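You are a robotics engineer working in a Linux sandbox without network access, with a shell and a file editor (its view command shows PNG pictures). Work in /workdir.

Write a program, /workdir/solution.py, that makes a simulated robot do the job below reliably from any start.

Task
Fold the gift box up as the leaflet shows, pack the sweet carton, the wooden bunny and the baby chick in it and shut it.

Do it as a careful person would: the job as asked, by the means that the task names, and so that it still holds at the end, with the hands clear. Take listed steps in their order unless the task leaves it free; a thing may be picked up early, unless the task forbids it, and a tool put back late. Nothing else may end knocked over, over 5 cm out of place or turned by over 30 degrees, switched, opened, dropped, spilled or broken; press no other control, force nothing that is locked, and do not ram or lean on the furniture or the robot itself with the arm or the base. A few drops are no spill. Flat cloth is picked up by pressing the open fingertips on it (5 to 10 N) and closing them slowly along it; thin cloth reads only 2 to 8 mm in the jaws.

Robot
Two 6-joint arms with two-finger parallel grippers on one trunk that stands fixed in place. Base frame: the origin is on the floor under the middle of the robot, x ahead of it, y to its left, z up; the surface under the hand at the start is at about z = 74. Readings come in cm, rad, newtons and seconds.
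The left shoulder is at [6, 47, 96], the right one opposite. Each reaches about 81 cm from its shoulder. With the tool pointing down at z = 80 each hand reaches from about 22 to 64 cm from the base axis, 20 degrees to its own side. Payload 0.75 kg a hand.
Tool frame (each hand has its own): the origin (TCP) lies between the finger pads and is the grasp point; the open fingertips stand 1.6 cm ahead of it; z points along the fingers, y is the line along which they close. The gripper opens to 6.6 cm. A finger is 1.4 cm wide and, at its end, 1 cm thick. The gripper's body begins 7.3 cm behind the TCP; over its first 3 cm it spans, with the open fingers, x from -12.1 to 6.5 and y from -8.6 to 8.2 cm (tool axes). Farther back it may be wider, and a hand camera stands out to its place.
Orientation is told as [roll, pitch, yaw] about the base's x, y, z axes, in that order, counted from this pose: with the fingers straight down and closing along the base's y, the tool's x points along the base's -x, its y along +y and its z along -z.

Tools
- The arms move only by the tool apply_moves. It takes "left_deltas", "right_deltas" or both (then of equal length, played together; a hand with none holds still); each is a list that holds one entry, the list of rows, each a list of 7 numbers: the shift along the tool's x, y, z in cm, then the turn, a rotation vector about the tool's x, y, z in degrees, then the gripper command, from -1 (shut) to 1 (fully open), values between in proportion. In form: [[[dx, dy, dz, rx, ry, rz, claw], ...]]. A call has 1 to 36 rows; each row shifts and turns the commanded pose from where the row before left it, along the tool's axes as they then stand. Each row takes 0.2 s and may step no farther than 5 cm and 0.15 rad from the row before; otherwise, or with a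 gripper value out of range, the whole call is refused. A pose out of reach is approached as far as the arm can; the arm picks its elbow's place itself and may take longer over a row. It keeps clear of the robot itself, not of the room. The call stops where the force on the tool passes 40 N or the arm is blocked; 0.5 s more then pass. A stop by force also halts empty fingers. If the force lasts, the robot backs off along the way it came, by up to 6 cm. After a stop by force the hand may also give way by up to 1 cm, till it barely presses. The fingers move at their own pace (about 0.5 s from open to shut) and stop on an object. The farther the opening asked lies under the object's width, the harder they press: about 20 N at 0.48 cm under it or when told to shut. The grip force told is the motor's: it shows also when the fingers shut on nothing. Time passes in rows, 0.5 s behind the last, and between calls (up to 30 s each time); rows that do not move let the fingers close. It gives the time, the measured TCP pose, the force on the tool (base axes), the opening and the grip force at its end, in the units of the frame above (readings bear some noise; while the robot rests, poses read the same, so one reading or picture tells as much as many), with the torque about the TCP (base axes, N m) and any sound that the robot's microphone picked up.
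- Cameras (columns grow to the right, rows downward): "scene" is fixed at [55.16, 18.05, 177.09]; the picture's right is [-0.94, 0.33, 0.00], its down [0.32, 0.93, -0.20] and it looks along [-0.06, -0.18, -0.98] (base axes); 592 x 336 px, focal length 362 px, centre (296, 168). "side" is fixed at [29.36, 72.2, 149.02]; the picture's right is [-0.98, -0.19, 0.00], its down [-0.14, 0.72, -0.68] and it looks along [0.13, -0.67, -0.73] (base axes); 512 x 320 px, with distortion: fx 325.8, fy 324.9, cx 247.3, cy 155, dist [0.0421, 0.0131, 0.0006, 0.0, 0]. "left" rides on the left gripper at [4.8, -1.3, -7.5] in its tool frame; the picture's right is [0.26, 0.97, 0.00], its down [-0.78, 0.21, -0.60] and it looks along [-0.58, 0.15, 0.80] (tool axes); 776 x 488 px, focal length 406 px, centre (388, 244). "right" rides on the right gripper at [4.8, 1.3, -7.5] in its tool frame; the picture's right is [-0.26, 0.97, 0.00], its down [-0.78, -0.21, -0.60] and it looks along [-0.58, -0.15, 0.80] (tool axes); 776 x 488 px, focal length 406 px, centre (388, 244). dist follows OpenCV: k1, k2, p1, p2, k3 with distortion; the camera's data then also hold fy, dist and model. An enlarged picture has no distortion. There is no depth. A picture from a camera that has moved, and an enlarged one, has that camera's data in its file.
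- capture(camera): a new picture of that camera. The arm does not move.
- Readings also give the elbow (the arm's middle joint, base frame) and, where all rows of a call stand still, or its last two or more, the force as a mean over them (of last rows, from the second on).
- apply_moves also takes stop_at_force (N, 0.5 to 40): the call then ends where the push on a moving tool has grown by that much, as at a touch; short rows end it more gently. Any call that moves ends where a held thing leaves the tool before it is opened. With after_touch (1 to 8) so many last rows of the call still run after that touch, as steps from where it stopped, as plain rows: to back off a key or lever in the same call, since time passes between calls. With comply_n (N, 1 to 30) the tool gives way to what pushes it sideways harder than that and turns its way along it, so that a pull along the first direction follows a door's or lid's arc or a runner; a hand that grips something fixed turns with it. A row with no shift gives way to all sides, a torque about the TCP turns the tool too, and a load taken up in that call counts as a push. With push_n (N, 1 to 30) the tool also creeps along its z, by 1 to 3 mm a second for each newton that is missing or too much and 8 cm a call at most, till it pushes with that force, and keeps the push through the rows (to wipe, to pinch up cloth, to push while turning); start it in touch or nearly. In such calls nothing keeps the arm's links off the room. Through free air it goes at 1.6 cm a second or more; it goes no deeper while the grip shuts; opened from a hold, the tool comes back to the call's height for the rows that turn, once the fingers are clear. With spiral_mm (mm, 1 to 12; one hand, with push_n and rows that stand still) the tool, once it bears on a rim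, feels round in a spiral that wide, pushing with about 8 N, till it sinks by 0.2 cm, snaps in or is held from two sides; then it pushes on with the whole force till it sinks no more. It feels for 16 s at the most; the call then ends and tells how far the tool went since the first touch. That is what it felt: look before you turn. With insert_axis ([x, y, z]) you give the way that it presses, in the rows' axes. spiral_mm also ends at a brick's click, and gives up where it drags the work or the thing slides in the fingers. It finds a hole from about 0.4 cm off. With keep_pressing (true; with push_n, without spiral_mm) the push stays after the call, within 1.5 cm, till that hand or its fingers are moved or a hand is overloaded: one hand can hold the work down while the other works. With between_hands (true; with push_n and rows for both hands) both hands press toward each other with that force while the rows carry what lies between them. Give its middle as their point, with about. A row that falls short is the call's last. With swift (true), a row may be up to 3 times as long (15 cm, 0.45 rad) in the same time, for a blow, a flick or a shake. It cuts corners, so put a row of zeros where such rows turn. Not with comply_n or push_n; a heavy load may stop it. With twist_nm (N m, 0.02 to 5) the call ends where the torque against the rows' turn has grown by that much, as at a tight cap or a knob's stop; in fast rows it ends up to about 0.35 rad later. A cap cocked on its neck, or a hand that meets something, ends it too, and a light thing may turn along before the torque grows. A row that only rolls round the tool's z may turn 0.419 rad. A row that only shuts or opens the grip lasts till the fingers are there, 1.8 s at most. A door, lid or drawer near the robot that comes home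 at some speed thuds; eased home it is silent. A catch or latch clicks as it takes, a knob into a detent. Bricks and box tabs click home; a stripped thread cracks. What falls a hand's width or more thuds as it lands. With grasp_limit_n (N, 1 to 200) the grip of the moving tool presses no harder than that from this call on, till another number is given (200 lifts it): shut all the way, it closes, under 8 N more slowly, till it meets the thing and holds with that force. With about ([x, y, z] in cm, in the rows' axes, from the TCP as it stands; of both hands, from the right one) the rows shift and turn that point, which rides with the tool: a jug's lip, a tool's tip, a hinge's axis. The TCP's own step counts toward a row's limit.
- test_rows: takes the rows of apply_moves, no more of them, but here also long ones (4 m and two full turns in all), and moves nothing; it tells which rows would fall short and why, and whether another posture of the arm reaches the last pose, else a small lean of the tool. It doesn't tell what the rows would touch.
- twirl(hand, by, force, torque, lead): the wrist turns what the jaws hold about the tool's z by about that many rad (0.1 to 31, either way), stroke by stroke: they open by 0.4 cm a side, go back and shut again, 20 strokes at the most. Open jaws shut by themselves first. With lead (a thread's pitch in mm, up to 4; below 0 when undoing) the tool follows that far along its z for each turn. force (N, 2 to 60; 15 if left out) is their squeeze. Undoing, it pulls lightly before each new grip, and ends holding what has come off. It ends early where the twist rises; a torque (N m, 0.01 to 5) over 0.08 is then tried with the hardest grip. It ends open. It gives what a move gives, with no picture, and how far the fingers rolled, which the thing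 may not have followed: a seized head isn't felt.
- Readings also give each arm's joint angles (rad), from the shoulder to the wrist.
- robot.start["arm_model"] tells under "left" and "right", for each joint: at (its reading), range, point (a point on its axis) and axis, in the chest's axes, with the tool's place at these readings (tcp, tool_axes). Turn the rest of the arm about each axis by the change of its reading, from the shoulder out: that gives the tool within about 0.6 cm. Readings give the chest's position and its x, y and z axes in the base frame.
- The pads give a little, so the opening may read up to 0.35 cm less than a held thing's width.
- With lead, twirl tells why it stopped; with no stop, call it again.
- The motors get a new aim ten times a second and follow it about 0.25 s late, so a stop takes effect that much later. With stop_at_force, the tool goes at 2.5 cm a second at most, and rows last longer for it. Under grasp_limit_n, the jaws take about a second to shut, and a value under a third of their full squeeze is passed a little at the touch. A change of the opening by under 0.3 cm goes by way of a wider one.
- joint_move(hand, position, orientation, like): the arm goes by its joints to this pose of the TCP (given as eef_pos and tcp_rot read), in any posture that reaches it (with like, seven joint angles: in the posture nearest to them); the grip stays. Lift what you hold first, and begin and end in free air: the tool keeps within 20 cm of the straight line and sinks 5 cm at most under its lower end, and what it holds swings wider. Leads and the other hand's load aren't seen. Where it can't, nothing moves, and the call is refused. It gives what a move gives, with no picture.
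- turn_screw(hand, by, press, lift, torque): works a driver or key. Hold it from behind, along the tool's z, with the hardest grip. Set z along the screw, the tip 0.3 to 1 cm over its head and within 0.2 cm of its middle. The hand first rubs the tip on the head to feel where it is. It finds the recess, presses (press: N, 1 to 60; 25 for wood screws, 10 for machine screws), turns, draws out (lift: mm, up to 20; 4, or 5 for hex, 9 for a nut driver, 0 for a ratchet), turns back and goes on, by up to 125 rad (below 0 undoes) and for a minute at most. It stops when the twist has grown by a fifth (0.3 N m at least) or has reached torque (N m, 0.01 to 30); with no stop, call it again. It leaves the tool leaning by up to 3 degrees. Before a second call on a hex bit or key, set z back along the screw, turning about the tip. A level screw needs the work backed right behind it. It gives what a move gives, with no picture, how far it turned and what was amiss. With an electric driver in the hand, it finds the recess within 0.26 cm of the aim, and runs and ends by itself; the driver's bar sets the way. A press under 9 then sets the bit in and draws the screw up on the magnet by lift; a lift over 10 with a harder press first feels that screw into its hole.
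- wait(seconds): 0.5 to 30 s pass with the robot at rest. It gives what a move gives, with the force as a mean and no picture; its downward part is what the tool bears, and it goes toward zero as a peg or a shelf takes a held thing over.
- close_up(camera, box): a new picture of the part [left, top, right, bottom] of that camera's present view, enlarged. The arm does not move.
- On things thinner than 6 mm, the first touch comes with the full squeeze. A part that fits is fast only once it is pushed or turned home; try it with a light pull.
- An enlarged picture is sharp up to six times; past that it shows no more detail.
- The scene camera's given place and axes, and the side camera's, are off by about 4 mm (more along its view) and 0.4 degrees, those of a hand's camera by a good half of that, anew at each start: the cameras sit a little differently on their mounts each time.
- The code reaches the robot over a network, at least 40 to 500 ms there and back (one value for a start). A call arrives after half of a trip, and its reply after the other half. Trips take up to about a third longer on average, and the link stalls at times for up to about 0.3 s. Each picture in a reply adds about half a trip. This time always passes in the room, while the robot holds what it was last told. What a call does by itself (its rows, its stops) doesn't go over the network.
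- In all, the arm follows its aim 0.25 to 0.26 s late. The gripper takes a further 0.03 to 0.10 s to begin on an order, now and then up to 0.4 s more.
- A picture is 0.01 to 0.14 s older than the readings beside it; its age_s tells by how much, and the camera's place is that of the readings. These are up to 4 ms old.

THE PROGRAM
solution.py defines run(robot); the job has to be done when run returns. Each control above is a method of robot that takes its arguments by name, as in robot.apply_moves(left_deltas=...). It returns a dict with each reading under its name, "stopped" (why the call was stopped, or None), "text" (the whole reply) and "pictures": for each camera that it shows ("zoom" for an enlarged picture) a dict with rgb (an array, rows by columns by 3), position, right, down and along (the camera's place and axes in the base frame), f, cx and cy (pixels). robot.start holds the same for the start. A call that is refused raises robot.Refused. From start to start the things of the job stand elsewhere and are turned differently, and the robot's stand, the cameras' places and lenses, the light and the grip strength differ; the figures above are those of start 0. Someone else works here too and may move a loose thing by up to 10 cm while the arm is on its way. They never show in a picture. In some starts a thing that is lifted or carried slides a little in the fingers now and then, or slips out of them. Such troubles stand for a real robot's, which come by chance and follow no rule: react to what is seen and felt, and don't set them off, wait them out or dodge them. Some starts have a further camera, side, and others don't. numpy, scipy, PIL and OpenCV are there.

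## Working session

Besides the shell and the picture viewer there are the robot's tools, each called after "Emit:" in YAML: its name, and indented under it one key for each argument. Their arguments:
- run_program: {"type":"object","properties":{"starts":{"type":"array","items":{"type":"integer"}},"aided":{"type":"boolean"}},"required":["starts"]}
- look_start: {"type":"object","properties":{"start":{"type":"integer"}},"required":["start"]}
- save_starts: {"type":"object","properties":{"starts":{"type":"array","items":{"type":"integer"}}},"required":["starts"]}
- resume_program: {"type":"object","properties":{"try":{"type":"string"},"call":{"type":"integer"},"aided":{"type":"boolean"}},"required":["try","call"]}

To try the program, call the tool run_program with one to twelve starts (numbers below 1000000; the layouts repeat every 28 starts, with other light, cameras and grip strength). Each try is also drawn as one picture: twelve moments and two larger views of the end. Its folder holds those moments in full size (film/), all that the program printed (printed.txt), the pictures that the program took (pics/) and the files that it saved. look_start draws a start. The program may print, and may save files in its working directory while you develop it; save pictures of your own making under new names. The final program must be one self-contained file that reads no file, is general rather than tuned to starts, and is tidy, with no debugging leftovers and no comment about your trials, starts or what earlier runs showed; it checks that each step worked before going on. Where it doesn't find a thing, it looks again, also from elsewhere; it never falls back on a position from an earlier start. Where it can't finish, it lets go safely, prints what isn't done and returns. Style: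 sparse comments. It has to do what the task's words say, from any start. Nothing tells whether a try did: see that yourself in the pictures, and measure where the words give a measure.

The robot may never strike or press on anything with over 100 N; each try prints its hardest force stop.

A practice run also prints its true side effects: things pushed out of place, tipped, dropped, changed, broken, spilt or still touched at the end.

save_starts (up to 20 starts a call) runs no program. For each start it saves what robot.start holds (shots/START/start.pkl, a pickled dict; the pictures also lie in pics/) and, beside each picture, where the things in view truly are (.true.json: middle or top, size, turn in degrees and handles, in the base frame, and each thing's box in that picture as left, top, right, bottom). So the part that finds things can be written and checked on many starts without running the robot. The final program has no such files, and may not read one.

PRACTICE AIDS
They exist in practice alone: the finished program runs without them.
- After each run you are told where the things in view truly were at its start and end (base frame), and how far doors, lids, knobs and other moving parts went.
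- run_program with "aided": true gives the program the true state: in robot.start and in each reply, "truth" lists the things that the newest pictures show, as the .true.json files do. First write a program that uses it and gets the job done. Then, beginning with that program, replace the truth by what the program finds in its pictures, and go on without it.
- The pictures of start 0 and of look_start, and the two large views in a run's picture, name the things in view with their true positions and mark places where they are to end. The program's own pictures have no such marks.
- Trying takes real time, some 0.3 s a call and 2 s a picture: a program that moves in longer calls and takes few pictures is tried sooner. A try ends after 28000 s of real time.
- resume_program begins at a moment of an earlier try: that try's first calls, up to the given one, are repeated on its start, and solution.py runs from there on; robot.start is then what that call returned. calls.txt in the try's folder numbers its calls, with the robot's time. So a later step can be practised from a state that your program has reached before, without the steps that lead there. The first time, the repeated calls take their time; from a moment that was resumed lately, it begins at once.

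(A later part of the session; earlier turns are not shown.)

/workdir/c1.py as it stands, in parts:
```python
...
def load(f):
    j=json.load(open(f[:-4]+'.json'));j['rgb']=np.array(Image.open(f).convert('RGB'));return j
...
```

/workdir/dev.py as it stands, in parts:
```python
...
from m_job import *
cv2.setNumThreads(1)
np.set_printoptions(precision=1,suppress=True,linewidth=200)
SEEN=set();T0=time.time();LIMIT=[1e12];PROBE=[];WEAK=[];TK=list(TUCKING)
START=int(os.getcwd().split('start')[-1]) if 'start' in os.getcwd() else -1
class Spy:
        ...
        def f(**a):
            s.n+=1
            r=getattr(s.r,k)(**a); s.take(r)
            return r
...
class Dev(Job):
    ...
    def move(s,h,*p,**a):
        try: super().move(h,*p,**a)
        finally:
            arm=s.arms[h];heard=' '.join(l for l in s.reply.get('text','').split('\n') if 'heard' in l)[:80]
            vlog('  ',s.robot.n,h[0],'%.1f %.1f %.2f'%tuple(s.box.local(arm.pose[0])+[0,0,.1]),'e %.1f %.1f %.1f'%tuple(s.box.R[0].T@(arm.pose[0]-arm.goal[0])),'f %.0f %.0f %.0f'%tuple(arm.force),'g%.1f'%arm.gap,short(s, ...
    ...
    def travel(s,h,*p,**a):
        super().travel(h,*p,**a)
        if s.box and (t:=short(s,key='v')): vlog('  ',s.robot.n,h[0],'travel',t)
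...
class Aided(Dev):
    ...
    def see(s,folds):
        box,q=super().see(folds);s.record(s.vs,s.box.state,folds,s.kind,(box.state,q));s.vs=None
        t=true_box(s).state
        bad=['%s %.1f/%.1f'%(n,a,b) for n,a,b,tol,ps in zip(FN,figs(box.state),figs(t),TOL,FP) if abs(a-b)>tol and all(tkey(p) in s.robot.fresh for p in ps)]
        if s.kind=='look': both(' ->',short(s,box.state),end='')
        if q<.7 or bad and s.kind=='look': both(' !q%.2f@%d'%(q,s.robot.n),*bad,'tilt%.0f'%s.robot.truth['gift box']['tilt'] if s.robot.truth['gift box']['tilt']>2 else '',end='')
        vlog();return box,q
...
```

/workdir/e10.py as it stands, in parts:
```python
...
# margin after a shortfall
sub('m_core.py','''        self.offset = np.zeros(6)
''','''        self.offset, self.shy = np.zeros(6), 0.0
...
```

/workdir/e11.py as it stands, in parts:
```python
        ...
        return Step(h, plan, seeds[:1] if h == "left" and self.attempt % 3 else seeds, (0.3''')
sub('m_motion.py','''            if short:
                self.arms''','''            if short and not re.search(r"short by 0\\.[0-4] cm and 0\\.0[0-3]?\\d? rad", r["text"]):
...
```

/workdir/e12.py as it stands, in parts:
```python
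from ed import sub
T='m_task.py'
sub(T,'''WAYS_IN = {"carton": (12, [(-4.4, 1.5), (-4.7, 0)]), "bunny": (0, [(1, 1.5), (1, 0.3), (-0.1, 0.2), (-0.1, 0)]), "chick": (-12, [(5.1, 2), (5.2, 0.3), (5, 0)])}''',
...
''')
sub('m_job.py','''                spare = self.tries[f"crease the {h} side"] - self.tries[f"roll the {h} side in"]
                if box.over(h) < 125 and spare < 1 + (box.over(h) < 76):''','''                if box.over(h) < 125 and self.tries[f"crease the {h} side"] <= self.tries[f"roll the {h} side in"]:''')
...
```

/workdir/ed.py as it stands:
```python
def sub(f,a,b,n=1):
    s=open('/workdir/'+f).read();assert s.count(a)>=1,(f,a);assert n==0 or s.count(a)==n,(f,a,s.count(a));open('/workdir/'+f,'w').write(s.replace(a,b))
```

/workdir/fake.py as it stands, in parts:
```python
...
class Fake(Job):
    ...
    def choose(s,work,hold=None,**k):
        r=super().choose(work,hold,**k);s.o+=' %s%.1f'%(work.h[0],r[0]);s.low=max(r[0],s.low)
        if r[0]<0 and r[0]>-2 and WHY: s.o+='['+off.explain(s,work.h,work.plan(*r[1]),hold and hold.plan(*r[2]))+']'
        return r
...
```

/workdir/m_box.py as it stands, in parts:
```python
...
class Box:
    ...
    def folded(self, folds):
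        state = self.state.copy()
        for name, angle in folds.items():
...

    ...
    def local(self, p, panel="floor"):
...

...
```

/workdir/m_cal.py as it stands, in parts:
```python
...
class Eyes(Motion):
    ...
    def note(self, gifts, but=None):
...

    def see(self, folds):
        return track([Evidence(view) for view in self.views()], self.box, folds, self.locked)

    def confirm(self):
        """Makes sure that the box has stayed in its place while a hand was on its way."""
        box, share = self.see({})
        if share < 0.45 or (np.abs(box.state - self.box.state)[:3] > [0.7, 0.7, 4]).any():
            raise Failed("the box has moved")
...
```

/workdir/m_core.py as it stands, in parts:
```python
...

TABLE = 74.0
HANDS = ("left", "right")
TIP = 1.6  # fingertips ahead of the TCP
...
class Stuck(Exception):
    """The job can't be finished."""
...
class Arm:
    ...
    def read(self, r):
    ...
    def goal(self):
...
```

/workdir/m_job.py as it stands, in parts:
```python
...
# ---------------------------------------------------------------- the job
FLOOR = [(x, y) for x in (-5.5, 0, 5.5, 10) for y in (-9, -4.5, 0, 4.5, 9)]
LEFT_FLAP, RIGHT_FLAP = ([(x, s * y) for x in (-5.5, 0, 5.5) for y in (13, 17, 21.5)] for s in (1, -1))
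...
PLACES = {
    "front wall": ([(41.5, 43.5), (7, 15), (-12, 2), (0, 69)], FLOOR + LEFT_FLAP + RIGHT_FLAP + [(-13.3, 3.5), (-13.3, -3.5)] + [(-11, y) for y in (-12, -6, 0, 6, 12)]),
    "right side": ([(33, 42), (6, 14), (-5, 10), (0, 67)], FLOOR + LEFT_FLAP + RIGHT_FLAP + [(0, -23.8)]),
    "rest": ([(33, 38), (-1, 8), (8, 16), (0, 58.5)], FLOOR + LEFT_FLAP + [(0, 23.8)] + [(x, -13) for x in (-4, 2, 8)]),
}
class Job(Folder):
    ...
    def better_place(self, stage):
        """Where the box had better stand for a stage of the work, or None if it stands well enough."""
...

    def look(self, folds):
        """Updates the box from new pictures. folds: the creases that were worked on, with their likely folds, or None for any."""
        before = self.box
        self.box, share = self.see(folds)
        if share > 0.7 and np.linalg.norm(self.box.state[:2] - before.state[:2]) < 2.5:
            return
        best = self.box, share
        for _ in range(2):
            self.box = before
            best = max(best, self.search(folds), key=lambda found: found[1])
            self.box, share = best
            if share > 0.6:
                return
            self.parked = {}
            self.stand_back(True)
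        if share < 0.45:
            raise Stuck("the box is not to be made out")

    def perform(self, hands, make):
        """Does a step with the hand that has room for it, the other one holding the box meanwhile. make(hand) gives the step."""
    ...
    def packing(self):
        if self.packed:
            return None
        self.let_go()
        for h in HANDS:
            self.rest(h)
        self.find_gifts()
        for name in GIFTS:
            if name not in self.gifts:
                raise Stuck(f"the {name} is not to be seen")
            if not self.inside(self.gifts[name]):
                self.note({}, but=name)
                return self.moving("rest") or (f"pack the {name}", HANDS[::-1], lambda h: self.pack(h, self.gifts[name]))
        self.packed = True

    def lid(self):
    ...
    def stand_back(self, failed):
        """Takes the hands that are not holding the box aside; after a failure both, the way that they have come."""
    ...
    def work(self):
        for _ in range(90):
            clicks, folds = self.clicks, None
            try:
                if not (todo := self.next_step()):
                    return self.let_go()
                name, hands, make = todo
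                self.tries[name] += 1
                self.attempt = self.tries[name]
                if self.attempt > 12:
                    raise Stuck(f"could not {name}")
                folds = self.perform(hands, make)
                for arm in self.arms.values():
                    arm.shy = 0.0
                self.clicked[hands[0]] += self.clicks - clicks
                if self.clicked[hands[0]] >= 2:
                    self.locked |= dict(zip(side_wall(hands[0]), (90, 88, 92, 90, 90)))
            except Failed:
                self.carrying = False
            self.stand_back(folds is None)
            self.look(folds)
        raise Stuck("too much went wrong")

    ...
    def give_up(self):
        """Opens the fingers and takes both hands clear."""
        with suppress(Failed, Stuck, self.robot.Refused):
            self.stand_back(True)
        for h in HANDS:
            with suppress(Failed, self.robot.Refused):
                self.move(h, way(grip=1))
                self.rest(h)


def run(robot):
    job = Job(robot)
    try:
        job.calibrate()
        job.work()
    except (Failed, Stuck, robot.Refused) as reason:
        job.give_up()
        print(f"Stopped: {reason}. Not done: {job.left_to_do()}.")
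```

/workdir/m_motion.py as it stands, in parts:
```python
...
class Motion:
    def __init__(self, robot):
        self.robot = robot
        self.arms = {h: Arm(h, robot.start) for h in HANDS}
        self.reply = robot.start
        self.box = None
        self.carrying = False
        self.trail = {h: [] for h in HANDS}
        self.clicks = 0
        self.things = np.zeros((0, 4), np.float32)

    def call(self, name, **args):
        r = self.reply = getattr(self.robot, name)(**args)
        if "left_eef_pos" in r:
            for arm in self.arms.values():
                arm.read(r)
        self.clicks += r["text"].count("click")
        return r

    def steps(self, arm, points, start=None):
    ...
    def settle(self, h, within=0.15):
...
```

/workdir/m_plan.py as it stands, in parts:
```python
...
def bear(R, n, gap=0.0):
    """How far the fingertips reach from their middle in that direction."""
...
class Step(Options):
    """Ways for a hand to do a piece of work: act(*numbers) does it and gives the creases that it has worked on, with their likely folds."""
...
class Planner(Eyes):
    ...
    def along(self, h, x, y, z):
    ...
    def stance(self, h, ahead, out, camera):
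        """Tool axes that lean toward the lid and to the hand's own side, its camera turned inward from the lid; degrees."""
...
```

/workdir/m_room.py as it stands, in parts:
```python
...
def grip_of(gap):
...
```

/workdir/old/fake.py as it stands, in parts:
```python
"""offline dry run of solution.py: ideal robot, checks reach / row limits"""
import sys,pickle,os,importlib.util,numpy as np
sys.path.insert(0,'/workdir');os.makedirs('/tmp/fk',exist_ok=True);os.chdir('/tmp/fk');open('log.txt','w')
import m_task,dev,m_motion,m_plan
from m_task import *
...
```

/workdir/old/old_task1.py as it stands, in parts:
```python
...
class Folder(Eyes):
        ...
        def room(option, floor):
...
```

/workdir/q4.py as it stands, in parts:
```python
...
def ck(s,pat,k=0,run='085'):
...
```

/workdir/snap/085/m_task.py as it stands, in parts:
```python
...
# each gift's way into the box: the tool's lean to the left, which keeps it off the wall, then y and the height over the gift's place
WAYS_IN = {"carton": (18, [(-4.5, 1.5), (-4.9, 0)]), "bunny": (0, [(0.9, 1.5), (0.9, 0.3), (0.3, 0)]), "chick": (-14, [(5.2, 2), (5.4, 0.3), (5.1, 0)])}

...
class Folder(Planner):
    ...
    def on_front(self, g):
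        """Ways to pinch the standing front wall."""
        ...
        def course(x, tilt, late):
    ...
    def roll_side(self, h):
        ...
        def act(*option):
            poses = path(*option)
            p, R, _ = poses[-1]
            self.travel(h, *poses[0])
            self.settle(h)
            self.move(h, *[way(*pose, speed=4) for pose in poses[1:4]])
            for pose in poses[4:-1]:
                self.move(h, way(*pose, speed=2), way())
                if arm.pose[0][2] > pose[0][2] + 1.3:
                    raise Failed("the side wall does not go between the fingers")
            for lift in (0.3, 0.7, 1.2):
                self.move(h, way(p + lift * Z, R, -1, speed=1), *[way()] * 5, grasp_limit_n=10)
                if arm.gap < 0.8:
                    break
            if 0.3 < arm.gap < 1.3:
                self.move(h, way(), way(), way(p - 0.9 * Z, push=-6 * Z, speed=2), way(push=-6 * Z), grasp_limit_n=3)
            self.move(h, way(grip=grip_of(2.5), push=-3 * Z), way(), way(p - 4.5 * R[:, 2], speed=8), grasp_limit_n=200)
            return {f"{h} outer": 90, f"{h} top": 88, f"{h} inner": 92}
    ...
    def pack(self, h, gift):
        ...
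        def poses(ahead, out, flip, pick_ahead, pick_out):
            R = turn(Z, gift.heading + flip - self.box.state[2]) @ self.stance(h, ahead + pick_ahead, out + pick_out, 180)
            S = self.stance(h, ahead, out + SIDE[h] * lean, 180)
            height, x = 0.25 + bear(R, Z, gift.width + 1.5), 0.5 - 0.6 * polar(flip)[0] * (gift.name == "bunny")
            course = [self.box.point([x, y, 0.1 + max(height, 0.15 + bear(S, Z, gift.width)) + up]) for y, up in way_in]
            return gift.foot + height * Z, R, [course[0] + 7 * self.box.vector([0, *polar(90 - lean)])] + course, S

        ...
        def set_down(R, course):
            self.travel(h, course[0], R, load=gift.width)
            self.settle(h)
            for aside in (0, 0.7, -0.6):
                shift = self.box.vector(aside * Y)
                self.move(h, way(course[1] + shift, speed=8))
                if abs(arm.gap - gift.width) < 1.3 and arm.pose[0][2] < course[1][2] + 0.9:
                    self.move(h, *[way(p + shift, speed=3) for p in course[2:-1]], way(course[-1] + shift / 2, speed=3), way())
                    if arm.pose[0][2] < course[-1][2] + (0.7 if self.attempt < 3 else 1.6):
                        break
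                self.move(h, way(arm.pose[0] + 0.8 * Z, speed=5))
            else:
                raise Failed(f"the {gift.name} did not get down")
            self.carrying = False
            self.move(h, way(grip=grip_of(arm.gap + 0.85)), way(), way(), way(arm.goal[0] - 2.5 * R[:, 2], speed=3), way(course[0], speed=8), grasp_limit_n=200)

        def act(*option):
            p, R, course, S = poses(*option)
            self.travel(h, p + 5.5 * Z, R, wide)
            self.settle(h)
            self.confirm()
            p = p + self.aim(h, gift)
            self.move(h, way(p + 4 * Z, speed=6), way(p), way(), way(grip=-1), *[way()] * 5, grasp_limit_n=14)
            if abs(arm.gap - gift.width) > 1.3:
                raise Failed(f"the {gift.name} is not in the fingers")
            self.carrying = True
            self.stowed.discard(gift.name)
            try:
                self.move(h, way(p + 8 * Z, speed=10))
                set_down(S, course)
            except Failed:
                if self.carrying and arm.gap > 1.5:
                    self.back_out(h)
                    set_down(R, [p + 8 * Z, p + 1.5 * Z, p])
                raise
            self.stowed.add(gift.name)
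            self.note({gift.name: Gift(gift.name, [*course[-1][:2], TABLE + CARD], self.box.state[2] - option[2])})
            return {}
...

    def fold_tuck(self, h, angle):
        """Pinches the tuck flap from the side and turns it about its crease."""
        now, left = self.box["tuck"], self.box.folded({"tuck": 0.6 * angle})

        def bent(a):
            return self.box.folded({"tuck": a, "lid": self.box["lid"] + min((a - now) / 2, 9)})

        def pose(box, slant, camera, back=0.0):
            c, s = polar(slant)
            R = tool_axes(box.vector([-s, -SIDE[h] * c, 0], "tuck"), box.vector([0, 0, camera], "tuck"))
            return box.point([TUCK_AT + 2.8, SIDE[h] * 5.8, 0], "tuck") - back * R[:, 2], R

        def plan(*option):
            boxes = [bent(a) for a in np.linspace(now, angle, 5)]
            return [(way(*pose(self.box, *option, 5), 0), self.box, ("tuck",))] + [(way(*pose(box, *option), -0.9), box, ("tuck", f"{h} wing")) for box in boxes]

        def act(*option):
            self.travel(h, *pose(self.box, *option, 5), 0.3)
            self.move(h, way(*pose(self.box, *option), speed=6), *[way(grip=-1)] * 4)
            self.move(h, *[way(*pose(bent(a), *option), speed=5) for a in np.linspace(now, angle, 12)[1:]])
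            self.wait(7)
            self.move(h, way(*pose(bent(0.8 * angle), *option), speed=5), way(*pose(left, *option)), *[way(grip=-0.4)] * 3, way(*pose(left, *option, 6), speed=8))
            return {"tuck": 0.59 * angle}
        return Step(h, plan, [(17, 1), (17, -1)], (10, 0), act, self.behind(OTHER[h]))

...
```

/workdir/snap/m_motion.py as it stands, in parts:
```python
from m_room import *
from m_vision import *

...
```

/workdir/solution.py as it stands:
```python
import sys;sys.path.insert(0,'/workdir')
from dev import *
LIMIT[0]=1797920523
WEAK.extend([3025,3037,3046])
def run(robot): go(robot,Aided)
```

```bash
cd /workdir && cat > e13.py <<'E'
from ed import sub
sub('m_task.py','"bunny": (0, [(0.9, 1.5), (0.9, 0.3), (0.3, 0)])','"bunny": (4, [(1.1, 1.5), (1.1, 0.3), (0.75, 0)])')
sub('m_task.py','S = self.stance(h, ahead, out + SIDE[h] * lean, 180)','S = self.stance(h, max(ahead, -21.5), out + SIDE[h] * lean, 180)')
sub('m_task.py','''            for aside in (0, 0.7, -0.6):
''','''            for aside, short in ((0, 0.7), (0.6, 0.9), (0, 2.2)):
''')
sub('m_task.py','arm.pose[0][2] < course[1][2] + 0.9:','arm.pose[0][2] < course[1][2] + 0.9:')
sub('m_task.py','course[-1][2] + (0.7 if self.attempt < 3 else 1.6):','course[-1][2] + short:')
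sub('m_task.py','''                    set_down(R, [p + 8 * Z, p + 1.5 * Z, p])
''','''                    set_down(R, [p + 8 * Z, p + 1.5 * Z, p])
                    self.trail[h] = []
''')
sub('m_task.py','''            for lift in (0.3, 0.7, 1.2):
                self.move(h, way(p + lift * Z, R, -1, speed=1), *[way()] * 5, grasp_limit_n=10)
                if arm.gap < 0.8:
                    break
            if 0.3 < arm.gap < 1.3:
                self.move(h, way(), way(), way(p - 0.9 * Z, push=-6 * Z, speed=2), way(push=-6 * Z), grasp_limit_n=3)
''','''            clicks = self.clicks
            for pinch, drag, force in ((10, 3, 6), (13, 6, 14), (16, 10, 22)):
                for lift in (0.3, 0.7, 1.2):
                    self.move(h, way(p + lift * Z, R, -1, speed=1), *[way()] * 5, grasp_limit_n=pinch)
                    if arm.gap < 0.77:
                        break
                if not 0.3 < arm.gap < 1.3:
                    break
                down = -(force if arm.gap < 0.9 else 6) * Z
                self.move(h, way(), way(), way(p - 0.9 * Z, push=down, speed=2), way(push=down), grasp_limit_n=drag)
                if self.clicks > clicks or drag == 10:
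                    break
                self.move(h, way(grip=grip_of(1.3)), way(), way(p, speed=2), way())
''')
sub('m_task.py','''    def fold_tuck(self, h, angle):''','''    def nudge(self, h, gift):
        """Draws a gift off the side wall with a finger on its top, so that the lid's wing has room."""
        points = np.concatenate(gift.parts)
        top = points[points[:, 2] > points[:, 2].max() - 0.15].mean(0)

        def pose(shift, *stance):
            R = self.stance(h, *stance)
            return top + self.along(h, 0, -shift, bear(R, Z)), R

        def plan(*option):
            return [(way(*pose(shift, *option), -1), self.box, ()) for shift in (0, 1)]

        def act(*option):
            p, R = pose(0, *option)
            self.travel(h, p - 6 * R[:, 2], R, -1)
            self.settle(h)
            self.move(h, way(p, speed=4), way(push=-5 * Z), way(pose(0.7, *option)[0], push=self.along(h, 0, -2, -5), speed=1), way(push=self.along(h, 0, -2, -5)))
            self.move(h, way(), way(self.arms[h].goal[0] - 6 * R[:, 2], speed=6))
            return {}
        return Step(h, plan, [(-14, 0, 180), (-25, 0, 0), (-5, 10, 90)], (6, 5, 15), act, self.on_front(OTHER[h]))

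    def fold_tuck(self, h, angle):''')
sub('m_job.py','''        self.packed = True
''','''        for name, gift in self.gifts.items():
            y = max(self.box.local(np.concatenate(gift.parts))[:, 1], key=abs)
            if abs(y) > 7.85 and self.tries[f"draw the {name} off the wall"] < 2:
                return f"draw the {name} off the wall", [HANDS[y < 0]], lambda h: self.nudge(h, gift)
        self.packed = True
''')
sub('m_job.py','HANDS[y < 0]','"left" if y > 0 else "right"')
sub('m_job.py','''    def look(self, folds):''','''    def see(self, folds):
        """Seen edge-on, the free front wall may seem to lean farther in than its crease can keep it."""
        box, share = super().see(folds)
        free = "front" in self.bent and not self.locked and not (self.held and self.held[1] == "front")
        return box.folded({"front": 0.58 * self.bent["front"]}) if free and box["front"] > 0.6 * self.bent["front"] + 3 else box, share

    def look(self, folds):''')
sub('m_job.py','''                if self.attempt > 12:
                    raise Stuck(f"could not {name}")
''','''                if self.attempt > 12 or self.reply["time_s"] > PATIENCE:
                    raise Stuck(f"could not {name} in time")
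''')
sub('m_job.py','''FLOOR = [(x, y)''','''PATIENCE = 1800  # seconds after which no new step is begun
FLOOR = [(x, y)''')
E
python3 e13.py; sed -n '/^class Box/,$p' m_box.py; python3 - <<'E'
import pickle,glob
from q4 import *
for s in (3025,3040,3026,3028,3024):
    M,l=ck(s,'fold the left wing');M.held=None
    for n,g in M.gifts.items():
        y=max(M.box.local(np.concatenate(g.parts))[:,1],key=abs)
        if abs(y)>7.3:
            h='left' if y>0 else 'right';st=M.nudge(h,g);r=M.choose(st,st.hold);print(s,n,'%.2f'%y,'%.1f'%r[0],r[1],r[2])
for s in (3025,3040,3026,3028,3024,3037,3046,3036):
    for g in ('bunny','chick'):
        M,l=ck(s,'pack the '+g);M.held=None;M.note({},but=g)
        r=M.choose(M.pack('right',M.gifts[g]));print(s,g,'%.1f'%r[0],r[1],'was',l.split(':')[1][:6].strip())
print(list(M.reply or []), pickle.load(open('shots/0/start.pkl','rb'))['time_s'])
E
grep -n "time_s" fake.py | head
```

```text
class Box:
    """state: x, y, yaw, then the fold of each crease; angles in degrees."""

    def __init__(self, state):
        self.state = np.array(state, float)
        n = len(NAMES)
        self.R, self.t = np.empty((n, 3, 3)), np.empty((n, 3))
        self.R[0], self.t[0] = turn(Z, state[2]), [state[0], state[1], TABLE + CARD / 2]
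        for i in range(1, n):
            parent, at, axis, _ = PANELS[NAMES[i]]
            k, at = INDEX[parent], np.array([*at, 0.0])
            self.R[i] = self.R[k] @ turn(axis, state[2 + i])
            self.t[i] = self.t[k] + (self.R[k] - self.R[i]) @ at

    def __getitem__(self, name):
        return self.state[2 + INDEX[name]]

    def over(self, side):
        """How far a side's inner wall is rolled over its outer wall."""
        return self[f"{side} top"] + self[f"{side} inner"]

    def placed(self, place):
        return Box(np.r_[place, self.state[3:]])

    def folded(self, folds):
        state = self.state.copy()
        for name, angle in folds.items():
            state[2 + INDEX[name]] = angle
        return box_of(tuple(state))

    def point(self, p, panel="floor"):
        i = INDEX[panel]
        return np.asarray(p, float) @ self.R[i].T + self.t[i]

    def vector(self, v, panel="floor"):
        return np.asarray(v, float) @ self.R[INDEX[panel]].T

    def local(self, p, panel="floor"):
        i = INDEX[panel]
        return (np.asarray(p, float) - self.t[i]) @ self.R[i]

    def edges(self, k, lift):
        R = self.R[EDGE_PANEL[k]]
        return np.einsum("nij,nj->ni", R, EDGE_AT[k]) + R[:, :, 2] * lift[:, None] + self.t[EDGE_PANEL[k]]

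    def cast(self, origin, rays, panels=None):
        """The first panel that each ray meets (-1 for none) and how far along the ray it lies."""
        label, depth = np.full(len(rays), -1), np.full(len(rays), np.inf)
        for i in range(len(NAMES)) if panels is None else panels:
            o, d = (origin - self.t[i]) @ self.R[i], rays @ self.R[i]
            s = np.clip(-o[2] / (d[:, 2] + 1e-12), -1e4, 1e4)
            hit = (label_at(o[0] + s * d[:, 0], o[1] + s * d[:, 1]) == i) & (s > 0) & (s < depth)
            label[hit], depth[hit] = i, s[hit]
        return label, depth


@lru_cache(500)
def box_of(state):
    return Box(state)


def flat_box(x, y, yaw):
    return Box(np.r_[x, y, yaw, np.zeros(len(NAMES) - 1)])
3025 carton -8.53 0.4 [-19.4  -3.  152.7] [  2.   37.1 -90. ]
3040 carton -8.20 0.6 [-17.1  -4.9 151.5] [  2.4  39.  -90. ]
3026 carton -8.18 0.3 [-14.3  -0.  151.9] [  2.1  36.9 -90. ]
3028 carton -8.57 0.3 [-21.3  -5.4 149. ] [  2.5  37.3 -90. ]
3024 carton -7.88 0.5 [-19.8   2.6 169. ] [ 2.4 37.3 90. ]
3025 bunny 0.6 [-21.5   2.  180.   -0.2   0.9] was r0.8
3025 chick 0.4 [-18.9   1.    0.    0.3   0.1] was r0.4
3040 bunny 0.7 [-16.6   2.3   0.   -1.2   2.9] was r1.0
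3040 chick 0.4 [-18.4   0.6  90.    0.1   0.1] was r0.4
3026 bunny 0.7 [-21.4   1.8 180.   -0.5   1. ] was r0.9
3026 chick 0.4 [-18.2   1.  270.    0.3   0.1] was r0.4
3028 bunny -0.2 [-22.1   3.8 180.   -5.3   6. ] was r0.4
3028 chick -0.1 [-21.5  -1.5   0.    5.   -3.4] was r0.1
3024 bunny 0.3 [-21.5   1.6 180.    2.1  -1.4] was r0.6
3024 chick 0.3 [-21.5  -0.9  90.   -0.1   0. ] was r0.3
3037 bunny 0.6 [-19.1   2.2 180.   -0.6   1.6] was r0.9
3037 chick 0.4 [-17.3   1.3  90.    0.   -0.1] was r0.4
3046 bunny 0.7 [-20.9   1.5 180.   -0.4   1.1] was r1.0
3046 chick 0.4 [-17.9   1.2 270.   -0.   -0. ] was r0.4
3036 bunny 0.7 [-16.    2.    0.   -1.3   1.1] was r0.8
3036 chick 0.4 [-18.7   0.9   0.   -4.4   0.1] was r0.4
[] 0.0
```

```bash
cd /workdir && cat > e14.py <<'E'
from ed import sub
sub('m_task.py','"bunny": (4, [(1.1, 1.5), (1.1, 0.3), (0.75, 0)])','"bunny": (0, [(1.1, 1.5), (1.1, 0.3), (0.85, 0)])')
sub('m_job.py','''            y = max(self.box.local(np.concatenate(gift.parts))[:, 1], key=abs)
            if abs(y) > 7.85 and''','''            y = self.box.local(gift.foot)[1]
            if abs(y) + gift.width / 2 > 7.8 and''')
sub('m_job.py','self.reply["time_s"] > PATIENCE','self.time > PATIENCE')
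sub('m_motion.py','''        self.clicks = 0
''','''        self.clicks, self.time = 0, 0.0
''')
sub('m_motion.py','''        self.clicks += r["text"].count("click")
''','''        self.clicks += r["text"].count("click")
        self.time = r.get("time_s", self.time)
''')
sub('m_job.py','except (Failed, Stuck, robot.Refused) as reason:','except Exception as reason:')
E
python3 e14.py; cat > build.py <<'E'
import re
order=['m_core','m_box','m_room','m_vision','m_track','m_motion','m_cal','m_plan','m_task','m_job']
parts=[]
for m in order:
    t=open(m+'.py').read()
    t=re.sub(r'^from m_\w+ import \*\n','',t,flags=re.M).strip('\n')
    parts.append(t)
head='''"""Folds the gift box up, packs the carton, the bunny and the chick in it and shuts it.

The program calibrates both arms on the flat blank. It then follows the box's place and all its creases in the pictures,
and always does the first step of the leaflet that they show to be undone, one hand holding the box while the other works.
"""
'''
open('solution.py','w').write(head+'\n\n\n'.join(parts)+'\n')
E
python3 - <<'E'
from q4 import *
import m_job,glob
for run in ('084','085'):
  for d in sorted(glob.glob(f'runs/{run}_*')):
    s=int(d.split('start')[1])
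    try: M,l=ck(s,'move the box for the rest',run=run)
    except IndexError: continue
    a=M.better_place('rest');old=m_job.PLACES['rest'][0][0];m_job.PLACES['rest'][0][0]=(35.5,38);b=M.better_place('rest');m_job.PLACES['rest'][0][0]=old
    print(s,a,b,end=' | ')
E
python3 build.py; python3 -m pyflakes solution.py 2>&1 | head; wc solution.py; sed -n 1,60p fake.py
```

```text
2017 [36.5  3.   8. ] [36.5  3.   8. ] | 2019 [38.  2.  8.] [38.  2.  8.] | 2023 [36.5  3.   8. ] [36.5  3.   8. ] | 2025 [36.5  3.   8. ] [36.5  3.   8. ] | 2029 [33.  5. 12.] [35.5  4.   8. ] | 2033 [38.  2.  8.] [38.  2.  8.] | 2035 [33.  5.  8.] [35.5  4.  12. ] | 2037 [32.  8.  4.] [34.5  8.  16. ] | 2038 [38.  2.  8.] [38.  2.  8.] | 2039 [35.  4.  8.] [36.5  3.   8. ] | 2041 [36.5  3.   8. ] [36.5  3.   8. ] | 2042 [33.  6.  8.] [35.5  5.   8. ] | 3024 [36.5  3.   8. ] [36.5  3.   8. ] | 3025 [36.5  3.   8. ] [36.5  3.   8. ] | 3026 [38.  2.  8.] [38.  2.  8.] | 3028 [35.  4.  4.] [35.5  4.   4. ] | 3029 [38.  2.  8.] [38.  2.  8.] | 3036 [36.5  3.   8. ] [36.5  3.   8. ] | 3037 [33.  5. 12.] [35.5  4.   8. ] | 3039 [33.  5.  8.] [35.  4.  4.] | 3040 [38.  2.  8.] [38.  2.  8.] | 3046 [38.  2.  8.] [38.  2.  8.] | 3047 [35.  4.  8.] [36.5  3.   8. ] | 3048 [35.  4.  8.] [36.5  3.   8. ] | 
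python3.13: No module named pyflakes
  2353  15932 120299 solution.py
"""offline dry run: ideal robot and ideal folding. fake.py START..."""
import sys,os;sys.path.insert(0,'/workdir')
from dev import *
import dev,off
from lib0 import truth
dev.vlog=lambda *a,**k:None
class Fake(Job):
    T=0
    def call(s,name,**a):
        for k,v in a.items():
            if k.endswith('_deltas'):
                r=np.array(v[0]);assert len(r)<37 and np.linalg.norm(r[:,:3],axis=1).max()<5 and np.radians(np.linalg.norm(r[:,3:6],axis=1).max())<.15,r
        s.T+=a.get('seconds',.7)+.2*max([len(v[0]) for k,v in a.items() if k.endswith('_deltas')]+[0])
        return {'stopped':None,'text':''}
    def play(s,plans,**a):
        super().play(plans,**a)
        for h in plans: s.arms[h].q=s.arms[h].q_goal.copy();s.arms[h].gap=3.3 if s.gift else .5
    gift=False
    def confirm(s): pass
    def aim(s,h,g): return np.zeros(3)
    def look(s,folds): s.box=s.box.folded(folds or {})
    def find_gifts(s): s.note({})
    def take_stock(s): pass
    def shift_tray(s,h,place):
        st=super().shift_tray(h,place);act=st.act
        def a(*o): r=act(*o);print('tray',s.tray,place-s.tray[0],o);s.tray=(place,s.tray[1]);return r
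        st.act=a;return st
    def choose(s,work,hold=None,**k):
        r=super().choose(work,hold,**k);s.o+=' %s%.1f'%(work.h[0],r[0]);s.low=max(r[0],s.low)
        if r[0]<0 and r[0]>-2 and WHY: s.o+='['+off.explain(s,work.h,work.plan(*r[1]),hold and hold.plan(*r[2]))+']'
        return r
    def next_step(s):
        if s.o and (s.low<LOW or 'FAIL' in s.o or 'move' in s.o and 0): print('  ',s.o,s.box.state[:3] if 'move' in s.o else '',flush=True)
        t=super().next_step();s.o=t and t[0];s.low=-99;s.gift=t and 'pack' in t[0];return t
    def perform(s,*a):
        try: return super().perform(*a)
        except Failed as e: s.o+=' FAIL '+str(e);raise
WHY=True;LOW=0
for n in map(int,sys.argv[1:]):
    M=off.setup(n,True,Fake);M.room=M.things;M.o='';T=truth(n);t0=time.process_time()
    for name,(k,d) in {'carton':('sweet carton',0),'bunny':('wooden bunny',90),'chick':('baby chick',90)}.items():
        g=find_gift(M.lens,name,M.level)
        if g is None and k in T: g=Gift(name,[*T[k]['centre'][:2],74.4],T[k]['yaw']+d)
        if g: M.gifts[name]=g
    for a in M.arms.values(): a.sent=a.fk(a.q)
    print(n,M.box.state[:3]);M.note({})
    try: M.work();print('   done',end='')
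    except Stuck as e: print('   END',e,end='')
    print(' sim %d cpu %d'%(M.T,time.process_time()-t0),flush=True)
```

```bash
cd /workdir && (timeout 100 python3 fake.py 4 2>&1 | tail -5 | cut -c1-200 &) ; python3 - <<'E'
import ast,collections,builtins
src=open('/workdir/solution.py').read();t=ast.parse(src)
c=collections.Counter()
for n in t.body:
    if isinstance(n,(ast.FunctionDef,ast.ClassDef)): c[n.name]+=1
    elif isinstance(n,ast.Assign):
        for x in n.targets:
            for y in ast.walk(x):
                if isinstance(y,ast.Name): c[y.id]+=1
    elif not isinstance(n,(ast.Import,ast.ImportFrom,ast.Expr)): print('other',n.lineno,type(n))
print('dups',[k for k,v in c.items() if v>1])
used=collections.Counter(n.id for n in ast.walk(t) if isinstance(n,ast.Name) and isinstance(n.ctx,ast.Load))
attrs=collections.Counter(n.attr for n in ast.walk(t) if isinstance(n,ast.Attribute) and isinstance(n.ctx,ast.Load))
print('unused top',[k for k in c if not used[k]])
print('unused methods',[f.name for k in t.body if isinstance(k,ast.ClassDef) for f in k.body if isinstance(f,ast.FunctionDef) and not attrs[f.name] and not f.name.startswith('__')])
print('unused attrs',{n.attr for n in ast.walk(t) if isinstance(n,ast.Attribute) and isinstance(n.ctx,ast.Store) and not attrs[n.attr]})
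print([ (n.lineno,ast.unparse(n)) for n in ast.walk(t) if isinstance(n,(ast.Import,ast.ImportFrom))])
print(max(map(len,src.split('\n'))))
E
grep -n "print(\|open(\|truth" solution.py; sed -n 1,206p m_vision.py | head -120; sleep 38
```

```text
other 1111 <class 'ast.AugAssign'>
dups []
unused top ['run']
unused methods []
unused attrs {'reply'}
[(6, 'import math'), (7, 'import re'), (8, 'from collections import Counter'), (9, 'from contextlib import suppress'), (10, 'from functools import cache, lru_cache'), (12, 'import cv2'), (13, 'import numpy as np'), (14, 'from scipy.ndimage import map_coordinates'), (15, 'from scipy.optimize import least_squares'), (16, 'from scipy.spatial.transform import Rotation')]
180
2353:        print(f"Stopped: {reason}. Not done: {job.left_to_do()}.")
from m_box import *

# ---------------------------------------------------------------- pictures


def sample(image, uv, outside=0.0):
    return map_coordinates(image, [uv[..., 1] - 0.5, uv[..., 0] - 0.5], order=1, cval=outside)


def hues(r, g, b):
    return np.log((r + 6) / (g + 6)), np.log((b + 6) / (g + 6))


def balance(picture):
    """The gains for red, green and blue that give card and table in this picture their usual hues."""
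    smooth = cv2.GaussianBlur(picture["rgb"].astype(np.float32), (0, 0), 1.5)
    lit = (smooth.max(2) > 70) & (smooth.max(2) < 250)
    counts = np.histogram2d(*(hue[lit] for hue in hues(*cv2.split(smooth))), 150, [(-1.5, 1.5)] * 2)[0]
    counts = cv2.GaussianBlur(counts, (0, 0), 1.3)
    both = counts[6:, 18:] * counts[:-6, :-18]
    red, blue = np.array(np.unravel_index(both.argmax(), both.shape)) * 0.02 - 1.49 - [0.21, -0.29]
    gains = np.exp([-red, 0, -blue])
    return gains / gains.prod() ** (1 / 3)


class View:
    def __init__(self, picture, gains, pose=None):
        self.picture = picture
        self.f, self.centre = picture["f"], np.array([picture["cx"], picture["cy"]])
        self.size = np.array(picture["rgb"].shape[1::-1])
        self.p, self.R = pose or told_pose(picture)
        raw = cv2.GaussianBlur(picture["rgb"].astype(np.float32), (0, 0), 0.8)
        r, g, b = cv2.split(raw * np.float32(gains))
        middle, clipped = np.clip(r, np.minimum(g, b), np.maximum(g, b)), np.moveaxis(raw > 247, 2, 0)
        r, g, b = (np.where(full, np.maximum(channel, middle), channel) for channel, full in zip((r, g, b), clipped))
        self.lr, self.lb = lr, lb = hues(r, g, b)
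        self.green, self.magenta = g, r + b - 2 * g
        self.pink = np.float32((lr + lb > 0.17) & (lr > 0.1) & (r > 45) | clipped[0] & (lr > 0.05) & (lb > 0.025))
        self.wood = np.float32((lb < -0.13) & (lr + lb < 0.1) & (r > 50))
        self.blue = np.float32((lb - lr > 0.2) & (lb > 0.03) & (b > 60))
        self.pale = np.float32((np.abs(lr) < 0.13) & (np.abs(lb) < 0.13) & (g > 100))
        self.dark = np.uint8((g < 110) & (np.abs(r - g) < 22) & (np.abs(b - g) < 18))

    def project(self, P, pose=None):
        p, R = pose or (self.p, self.R)
        d = (np.asarray(P, float) - p) @ R
        return self.centre + self.f * d[..., :2] / np.maximum(d[..., 2:], 0.1)

    def rays(self, uv):
        d = (np.asarray(uv, float) - self.centre) / self.f
        return np.concatenate([d, np.ones_like(d[..., :1])], -1) @ self.R.T

    def on_level(self, uv, z):
        d = self.rays(uv)
        return self.p + d * (z - self.p[2]) / d[..., 2:]


def told_pose(picture):
    axes = np.column_stack([picture["right"], picture["down"], picture["along"]])
    return np.array(picture["position"], float), Rotation.from_matrix(axes).as_matrix()


def grid(*axes):
    return np.stack(np.meshgrid(*axes), -1).reshape(-1, len(axes))


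def shifted(pose, d):
    return pose[0] + d[:3], rot(d[3:]) @ pose[1]


def find_blank(view):
    """Matches the flat blank's shape to the pink on the table. Gives the box and the share of it that is seen."""
    cells = 2
    gx, gy = np.meshgrid(np.arange(-20, 100, 1 / cells), np.arange(-70, 80, 1 / cells), indexing="ij")
    uv = view.project(np.dstack([gx, gy, np.full(gx.shape, TABLE + CARD)]))
    pink, wood = sample(view.pink, uv), sample(view.wood, uv)
    tx, ty = np.meshgrid(*[np.arange(-30 * cells, 30 * cells + 1) / cells] * 2, indexing="ij")
    best = (-np.inf,)
    for yaw in range(-180, 180, 3):
        c, s = np.cos(np.radians(yaw)), np.sin(np.radians(yaw))
        shape = (label_at(c * tx + s * ty, c * ty - s * tx) >= 0).astype(np.float32)
        score = cv2.matchTemplate(pink - wood, shape, cv2.TM_CCORR) / shape.sum()
        i, j = np.unravel_index(score.argmax(), score.shape)
        if score[i, j] > best[0]:
            best = (score[i, j], gx[i, j] + 30, gy[i, j] + 30, yaw)
    return flat_box(*best[1:]), best[0]


def seen_edges(view, box):
    """The box's edge points in sight: index, side of the card, pixel, outward normal, what lies beyond."""
    k = np.arange(len(EDGE_AT))
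    R = box.R[EDGE_PANEL]
    P = box.edges(k, np.zeros(len(k)))
    along, out = np.einsum("nij,nj->ni", R, EDGE_ALONG), np.einsum("nij,nj->ni", R, EDGE_OUT)
    u = view.project(P)
    t = view.project(P + 0.01 * along) - u
    n = unit(np.c_[t[:, 1], -t[:, 0]] + 1e-12)
    n *= np.where(((view.project(P + 0.01 * out) - u) * n).sum(1) < 0, -1, 1)[:, None]
    lift = CARD / 2 * np.sign(((view.project(P + 0.01 * R[:, :, 2]) - u) * n).sum(1))
    depth = (P - view.p) @ view.R[:, 2]
    reach = (0.3 * view.f / np.maximum(depth, 1))[:, None]
    first = box.cast(view.p, view.rays(u - 0.3 * reach * n))[1]
    inside = box.cast(view.p, view.rays(u - reach * n))[0]
    beyond = box.cast(view.p, view.rays(u + reach * n))[0]
    ok = (depth > 3) & (first > depth - 0.5) & (inside >= 0) & (u > 4).all(1) & (u < view.size - 4).all(1)
    ok &= np.linalg.norm(t, axis=1) > 0.3 * 0.01 * view.f / np.maximum(depth, 1)
    k, lift = k[ok], lift[ok]
    return k, lift, view.project(box.edges(k, lift)), n[ok], beyond[ok]


def nearest_step(strength, t, reach):
    """Where along each line the strongest step lies, near ones preferred."""
    j = (strength * np.exp(-0.5 * (t / reach) ** 2)).argmax(1)
    w = np.where(np.abs(np.arange(len(t)) - j[:, None]) <= 2, np.maximum(strength, 0) ** 2, 0)
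    return w @ t / (w.sum(1) + 1e-9), strength[np.arange(len(j)), j] > 0


def outline_points(view, u, n, reach, beyond):
    t = np.arange(-reach - 3, reach + 3.01, 0.5)
    line = u[:, None] + n[:, None] * t[:, None]
4 [36.9 14.2 -1. ]
   done sim 1158 cpu 33
```

```bash
cd /workdir && cat > e15.py <<'E'
from ed import sub
sub('m_core.py','''import math
import re
''','''import math
import os
import re
''')
sub('m_core.py','''import cv2
import numpy''','''os.environ["OMP_NUM_THREADS"] = os.environ["OPENBLAS_NUM_THREADS"] = "1"  # processor time passes in the room too

import cv2
import numpy''')
sub('m_core.py','''TABLE = 74.0
''','''cv2.setNumThreads(1)

TABLE = 74.0
''')
sub('m_job.py','PATIENCE = 1800','PATIENCE = 1900')
sub('m_job.py','''                folds = self.perform(hands, make)
''','''                print(f"{self.time:.0f} s: {name}")
                folds = self.perform(hands, make)
''')
sub('m_job.py','''            except Failed:
                self.carrying = False
''','''            except Failed as reason:
                print(f"  That went wrong: {reason}.")
                self.carrying = False
''')
sub('build.py',"    parts.append(t)\n","    t=t.replace('r = self.reply = ','r = ').replace('        self.reply = robot.start\\n','')\n    parts.append(t)\n")
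E
python3 e15.py && python3 build.py && python3 -c "
import solution,pickle
class R:
    class Refused(Exception): pass
    start=pickle.load(open('shots/0/start.pkl','rb'))
    def apply_moves(s,**a): raise s.Refused('no')
solution.run(R())" && grep -c reply solution.py && sed -n 1,30p solution.py && mkdir -p snap/086 && cp m_*.py solution.py snap/086/
```

```text
Traceback (most recent call last):
  File "/workdir/solution.py", line 2355, in run
    job.calibrate()
    ~~~~~~~~~~~~~^^
  File "/workdir/solution.py", line 1232, in calibrate
    self.rest(h)
    ~~~~~~~~~^^^
  File "/workdir/solution.py", line 1186, in rest
    self.travel(h, np.array([24, SIDE[h] * 54, 100.0]), turn(Z, -SIDE[h] * 20) @ DOWN)
    ~~~~~~~~~~~^^^^^^^^^^^^^^^^^^^^^^^^^^^^^^^^^^^^^^^^^^^^^^^^^^^^^^^^^^^^^^^^^^^^^^^
  File "/workdir/solution.py", line 1181, in travel
    super().travel(h, *pose, **args)
    ~~~~~~~~~~~~~~^^^^^^^^^^^^^^^^^^
  File "/workdir/solution.py", line 1099, in travel
    self.play({h: steps})
    ~~~~~~~~~^^^^^^^^^^^^
  File "/workdir/solution.py", line 999, in play
    r = self.call("apply_moves", **{h + "_deltas": [rows] for h, (rows, _) in parts.items()}, **args)
  File "/workdir/solution.py", line 950, in call
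    r = getattr(self.robot, name)(**args)
  File "<string>", line 6, in apply_moves
    def apply_moves(s,**a): raise s.Refused('no')
                            ^^^^^^^^^^^^^^^^^^^^^
R.Refused: no

During handling of the above exception, another exception occurred:

Traceback (most recent call last):
  File "<string>", line 7, in <module>
    solution.run(R())
    ~~~~~~~~~~~~^^^^^
  File "/workdir/solution.py", line 2358, in run
    job.give_up()
    ~~~~~~~~~~~^^
  File "/workdir/solution.py", line 2345, in give_up
    self.stand_back(True)
    ~~~~~~~~~~~~~~~^^^^^^
  File "/workdir/solution.py", line 2305, in stand_back
    self.watch(h)
    ~~~~~~~~~~^^^
  File "/workdir/solution.py", line 1199, in watch
    middle = np.array([*self.box.state[:2], TABLE + 4])
                        ^^^^^^^^^^^^^^
AttributeError: 'NoneType' object has no attribute 'state'
```

```bash
cd /workdir && python3 - <<'E'
from ed import sub
sub('m_job.py','''        with suppress(Failed, Stuck, self.robot.Refused):
            self.stand_back(True)
''','''        if self.box:
            with suppress(Failed, Stuck, self.robot.Refused):
                self.stand_back(True)
''')
E
python3 build.py && python3 -c "
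import solution,pickle
class R:
    class Refused(Exception): pass
    start=pickle.load(open('shots/0/start.pkl','rb'))
    def apply_moves(s,**a): raise s.Refused('no')
solution.run(R())" ; grep -n "reply" solution.py; sed -n 1,28p solution.py; mkdir -p snap/086 && cp m_*.py solution.py snap/086/
```

```text
Stopped: no. Not done: all of it.
1173:        reply = self.call("close_up", camera="scene", box=[int(round(v)) for v in (*lo, *(lo + span))])
1174:        return View(reply["pictures"]["zoom"], self.gains["scene"], self.scene)
"""Folds the gift box up, packs the carton, the bunny and the chick in it and shuts it.

The program calibrates both arms on the flat blank. It then follows the box's place and all its creases in the pictures,
and always does the first step of the leaflet that they show to be undone, one hand holding the box while the other works.
"""
import math
import os
import re
from collections import Counter
from contextlib import suppress
from functools import cache, lru_cache

os.environ["OMP_NUM_THREADS"] = os.environ["OPENBLAS_NUM_THREADS"] = "1"  # processor time passes in the room too

import cv2
import numpy as np
from scipy.ndimage import map_coordinates
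from scipy.optimize import least_squares
from scipy.spatial.transform import Rotation

cv2.setNumThreads(1)

TABLE = 74.0
HANDS = ("left", "right")
TIP = 1.6  # fingertips ahead of the TCP
X, Y, Z = np.eye(3)
DOWN = np.diag([-1.0, 1.0, -1.0])
JOINTS = [0, 1, 3, 4, 5, 6]
```

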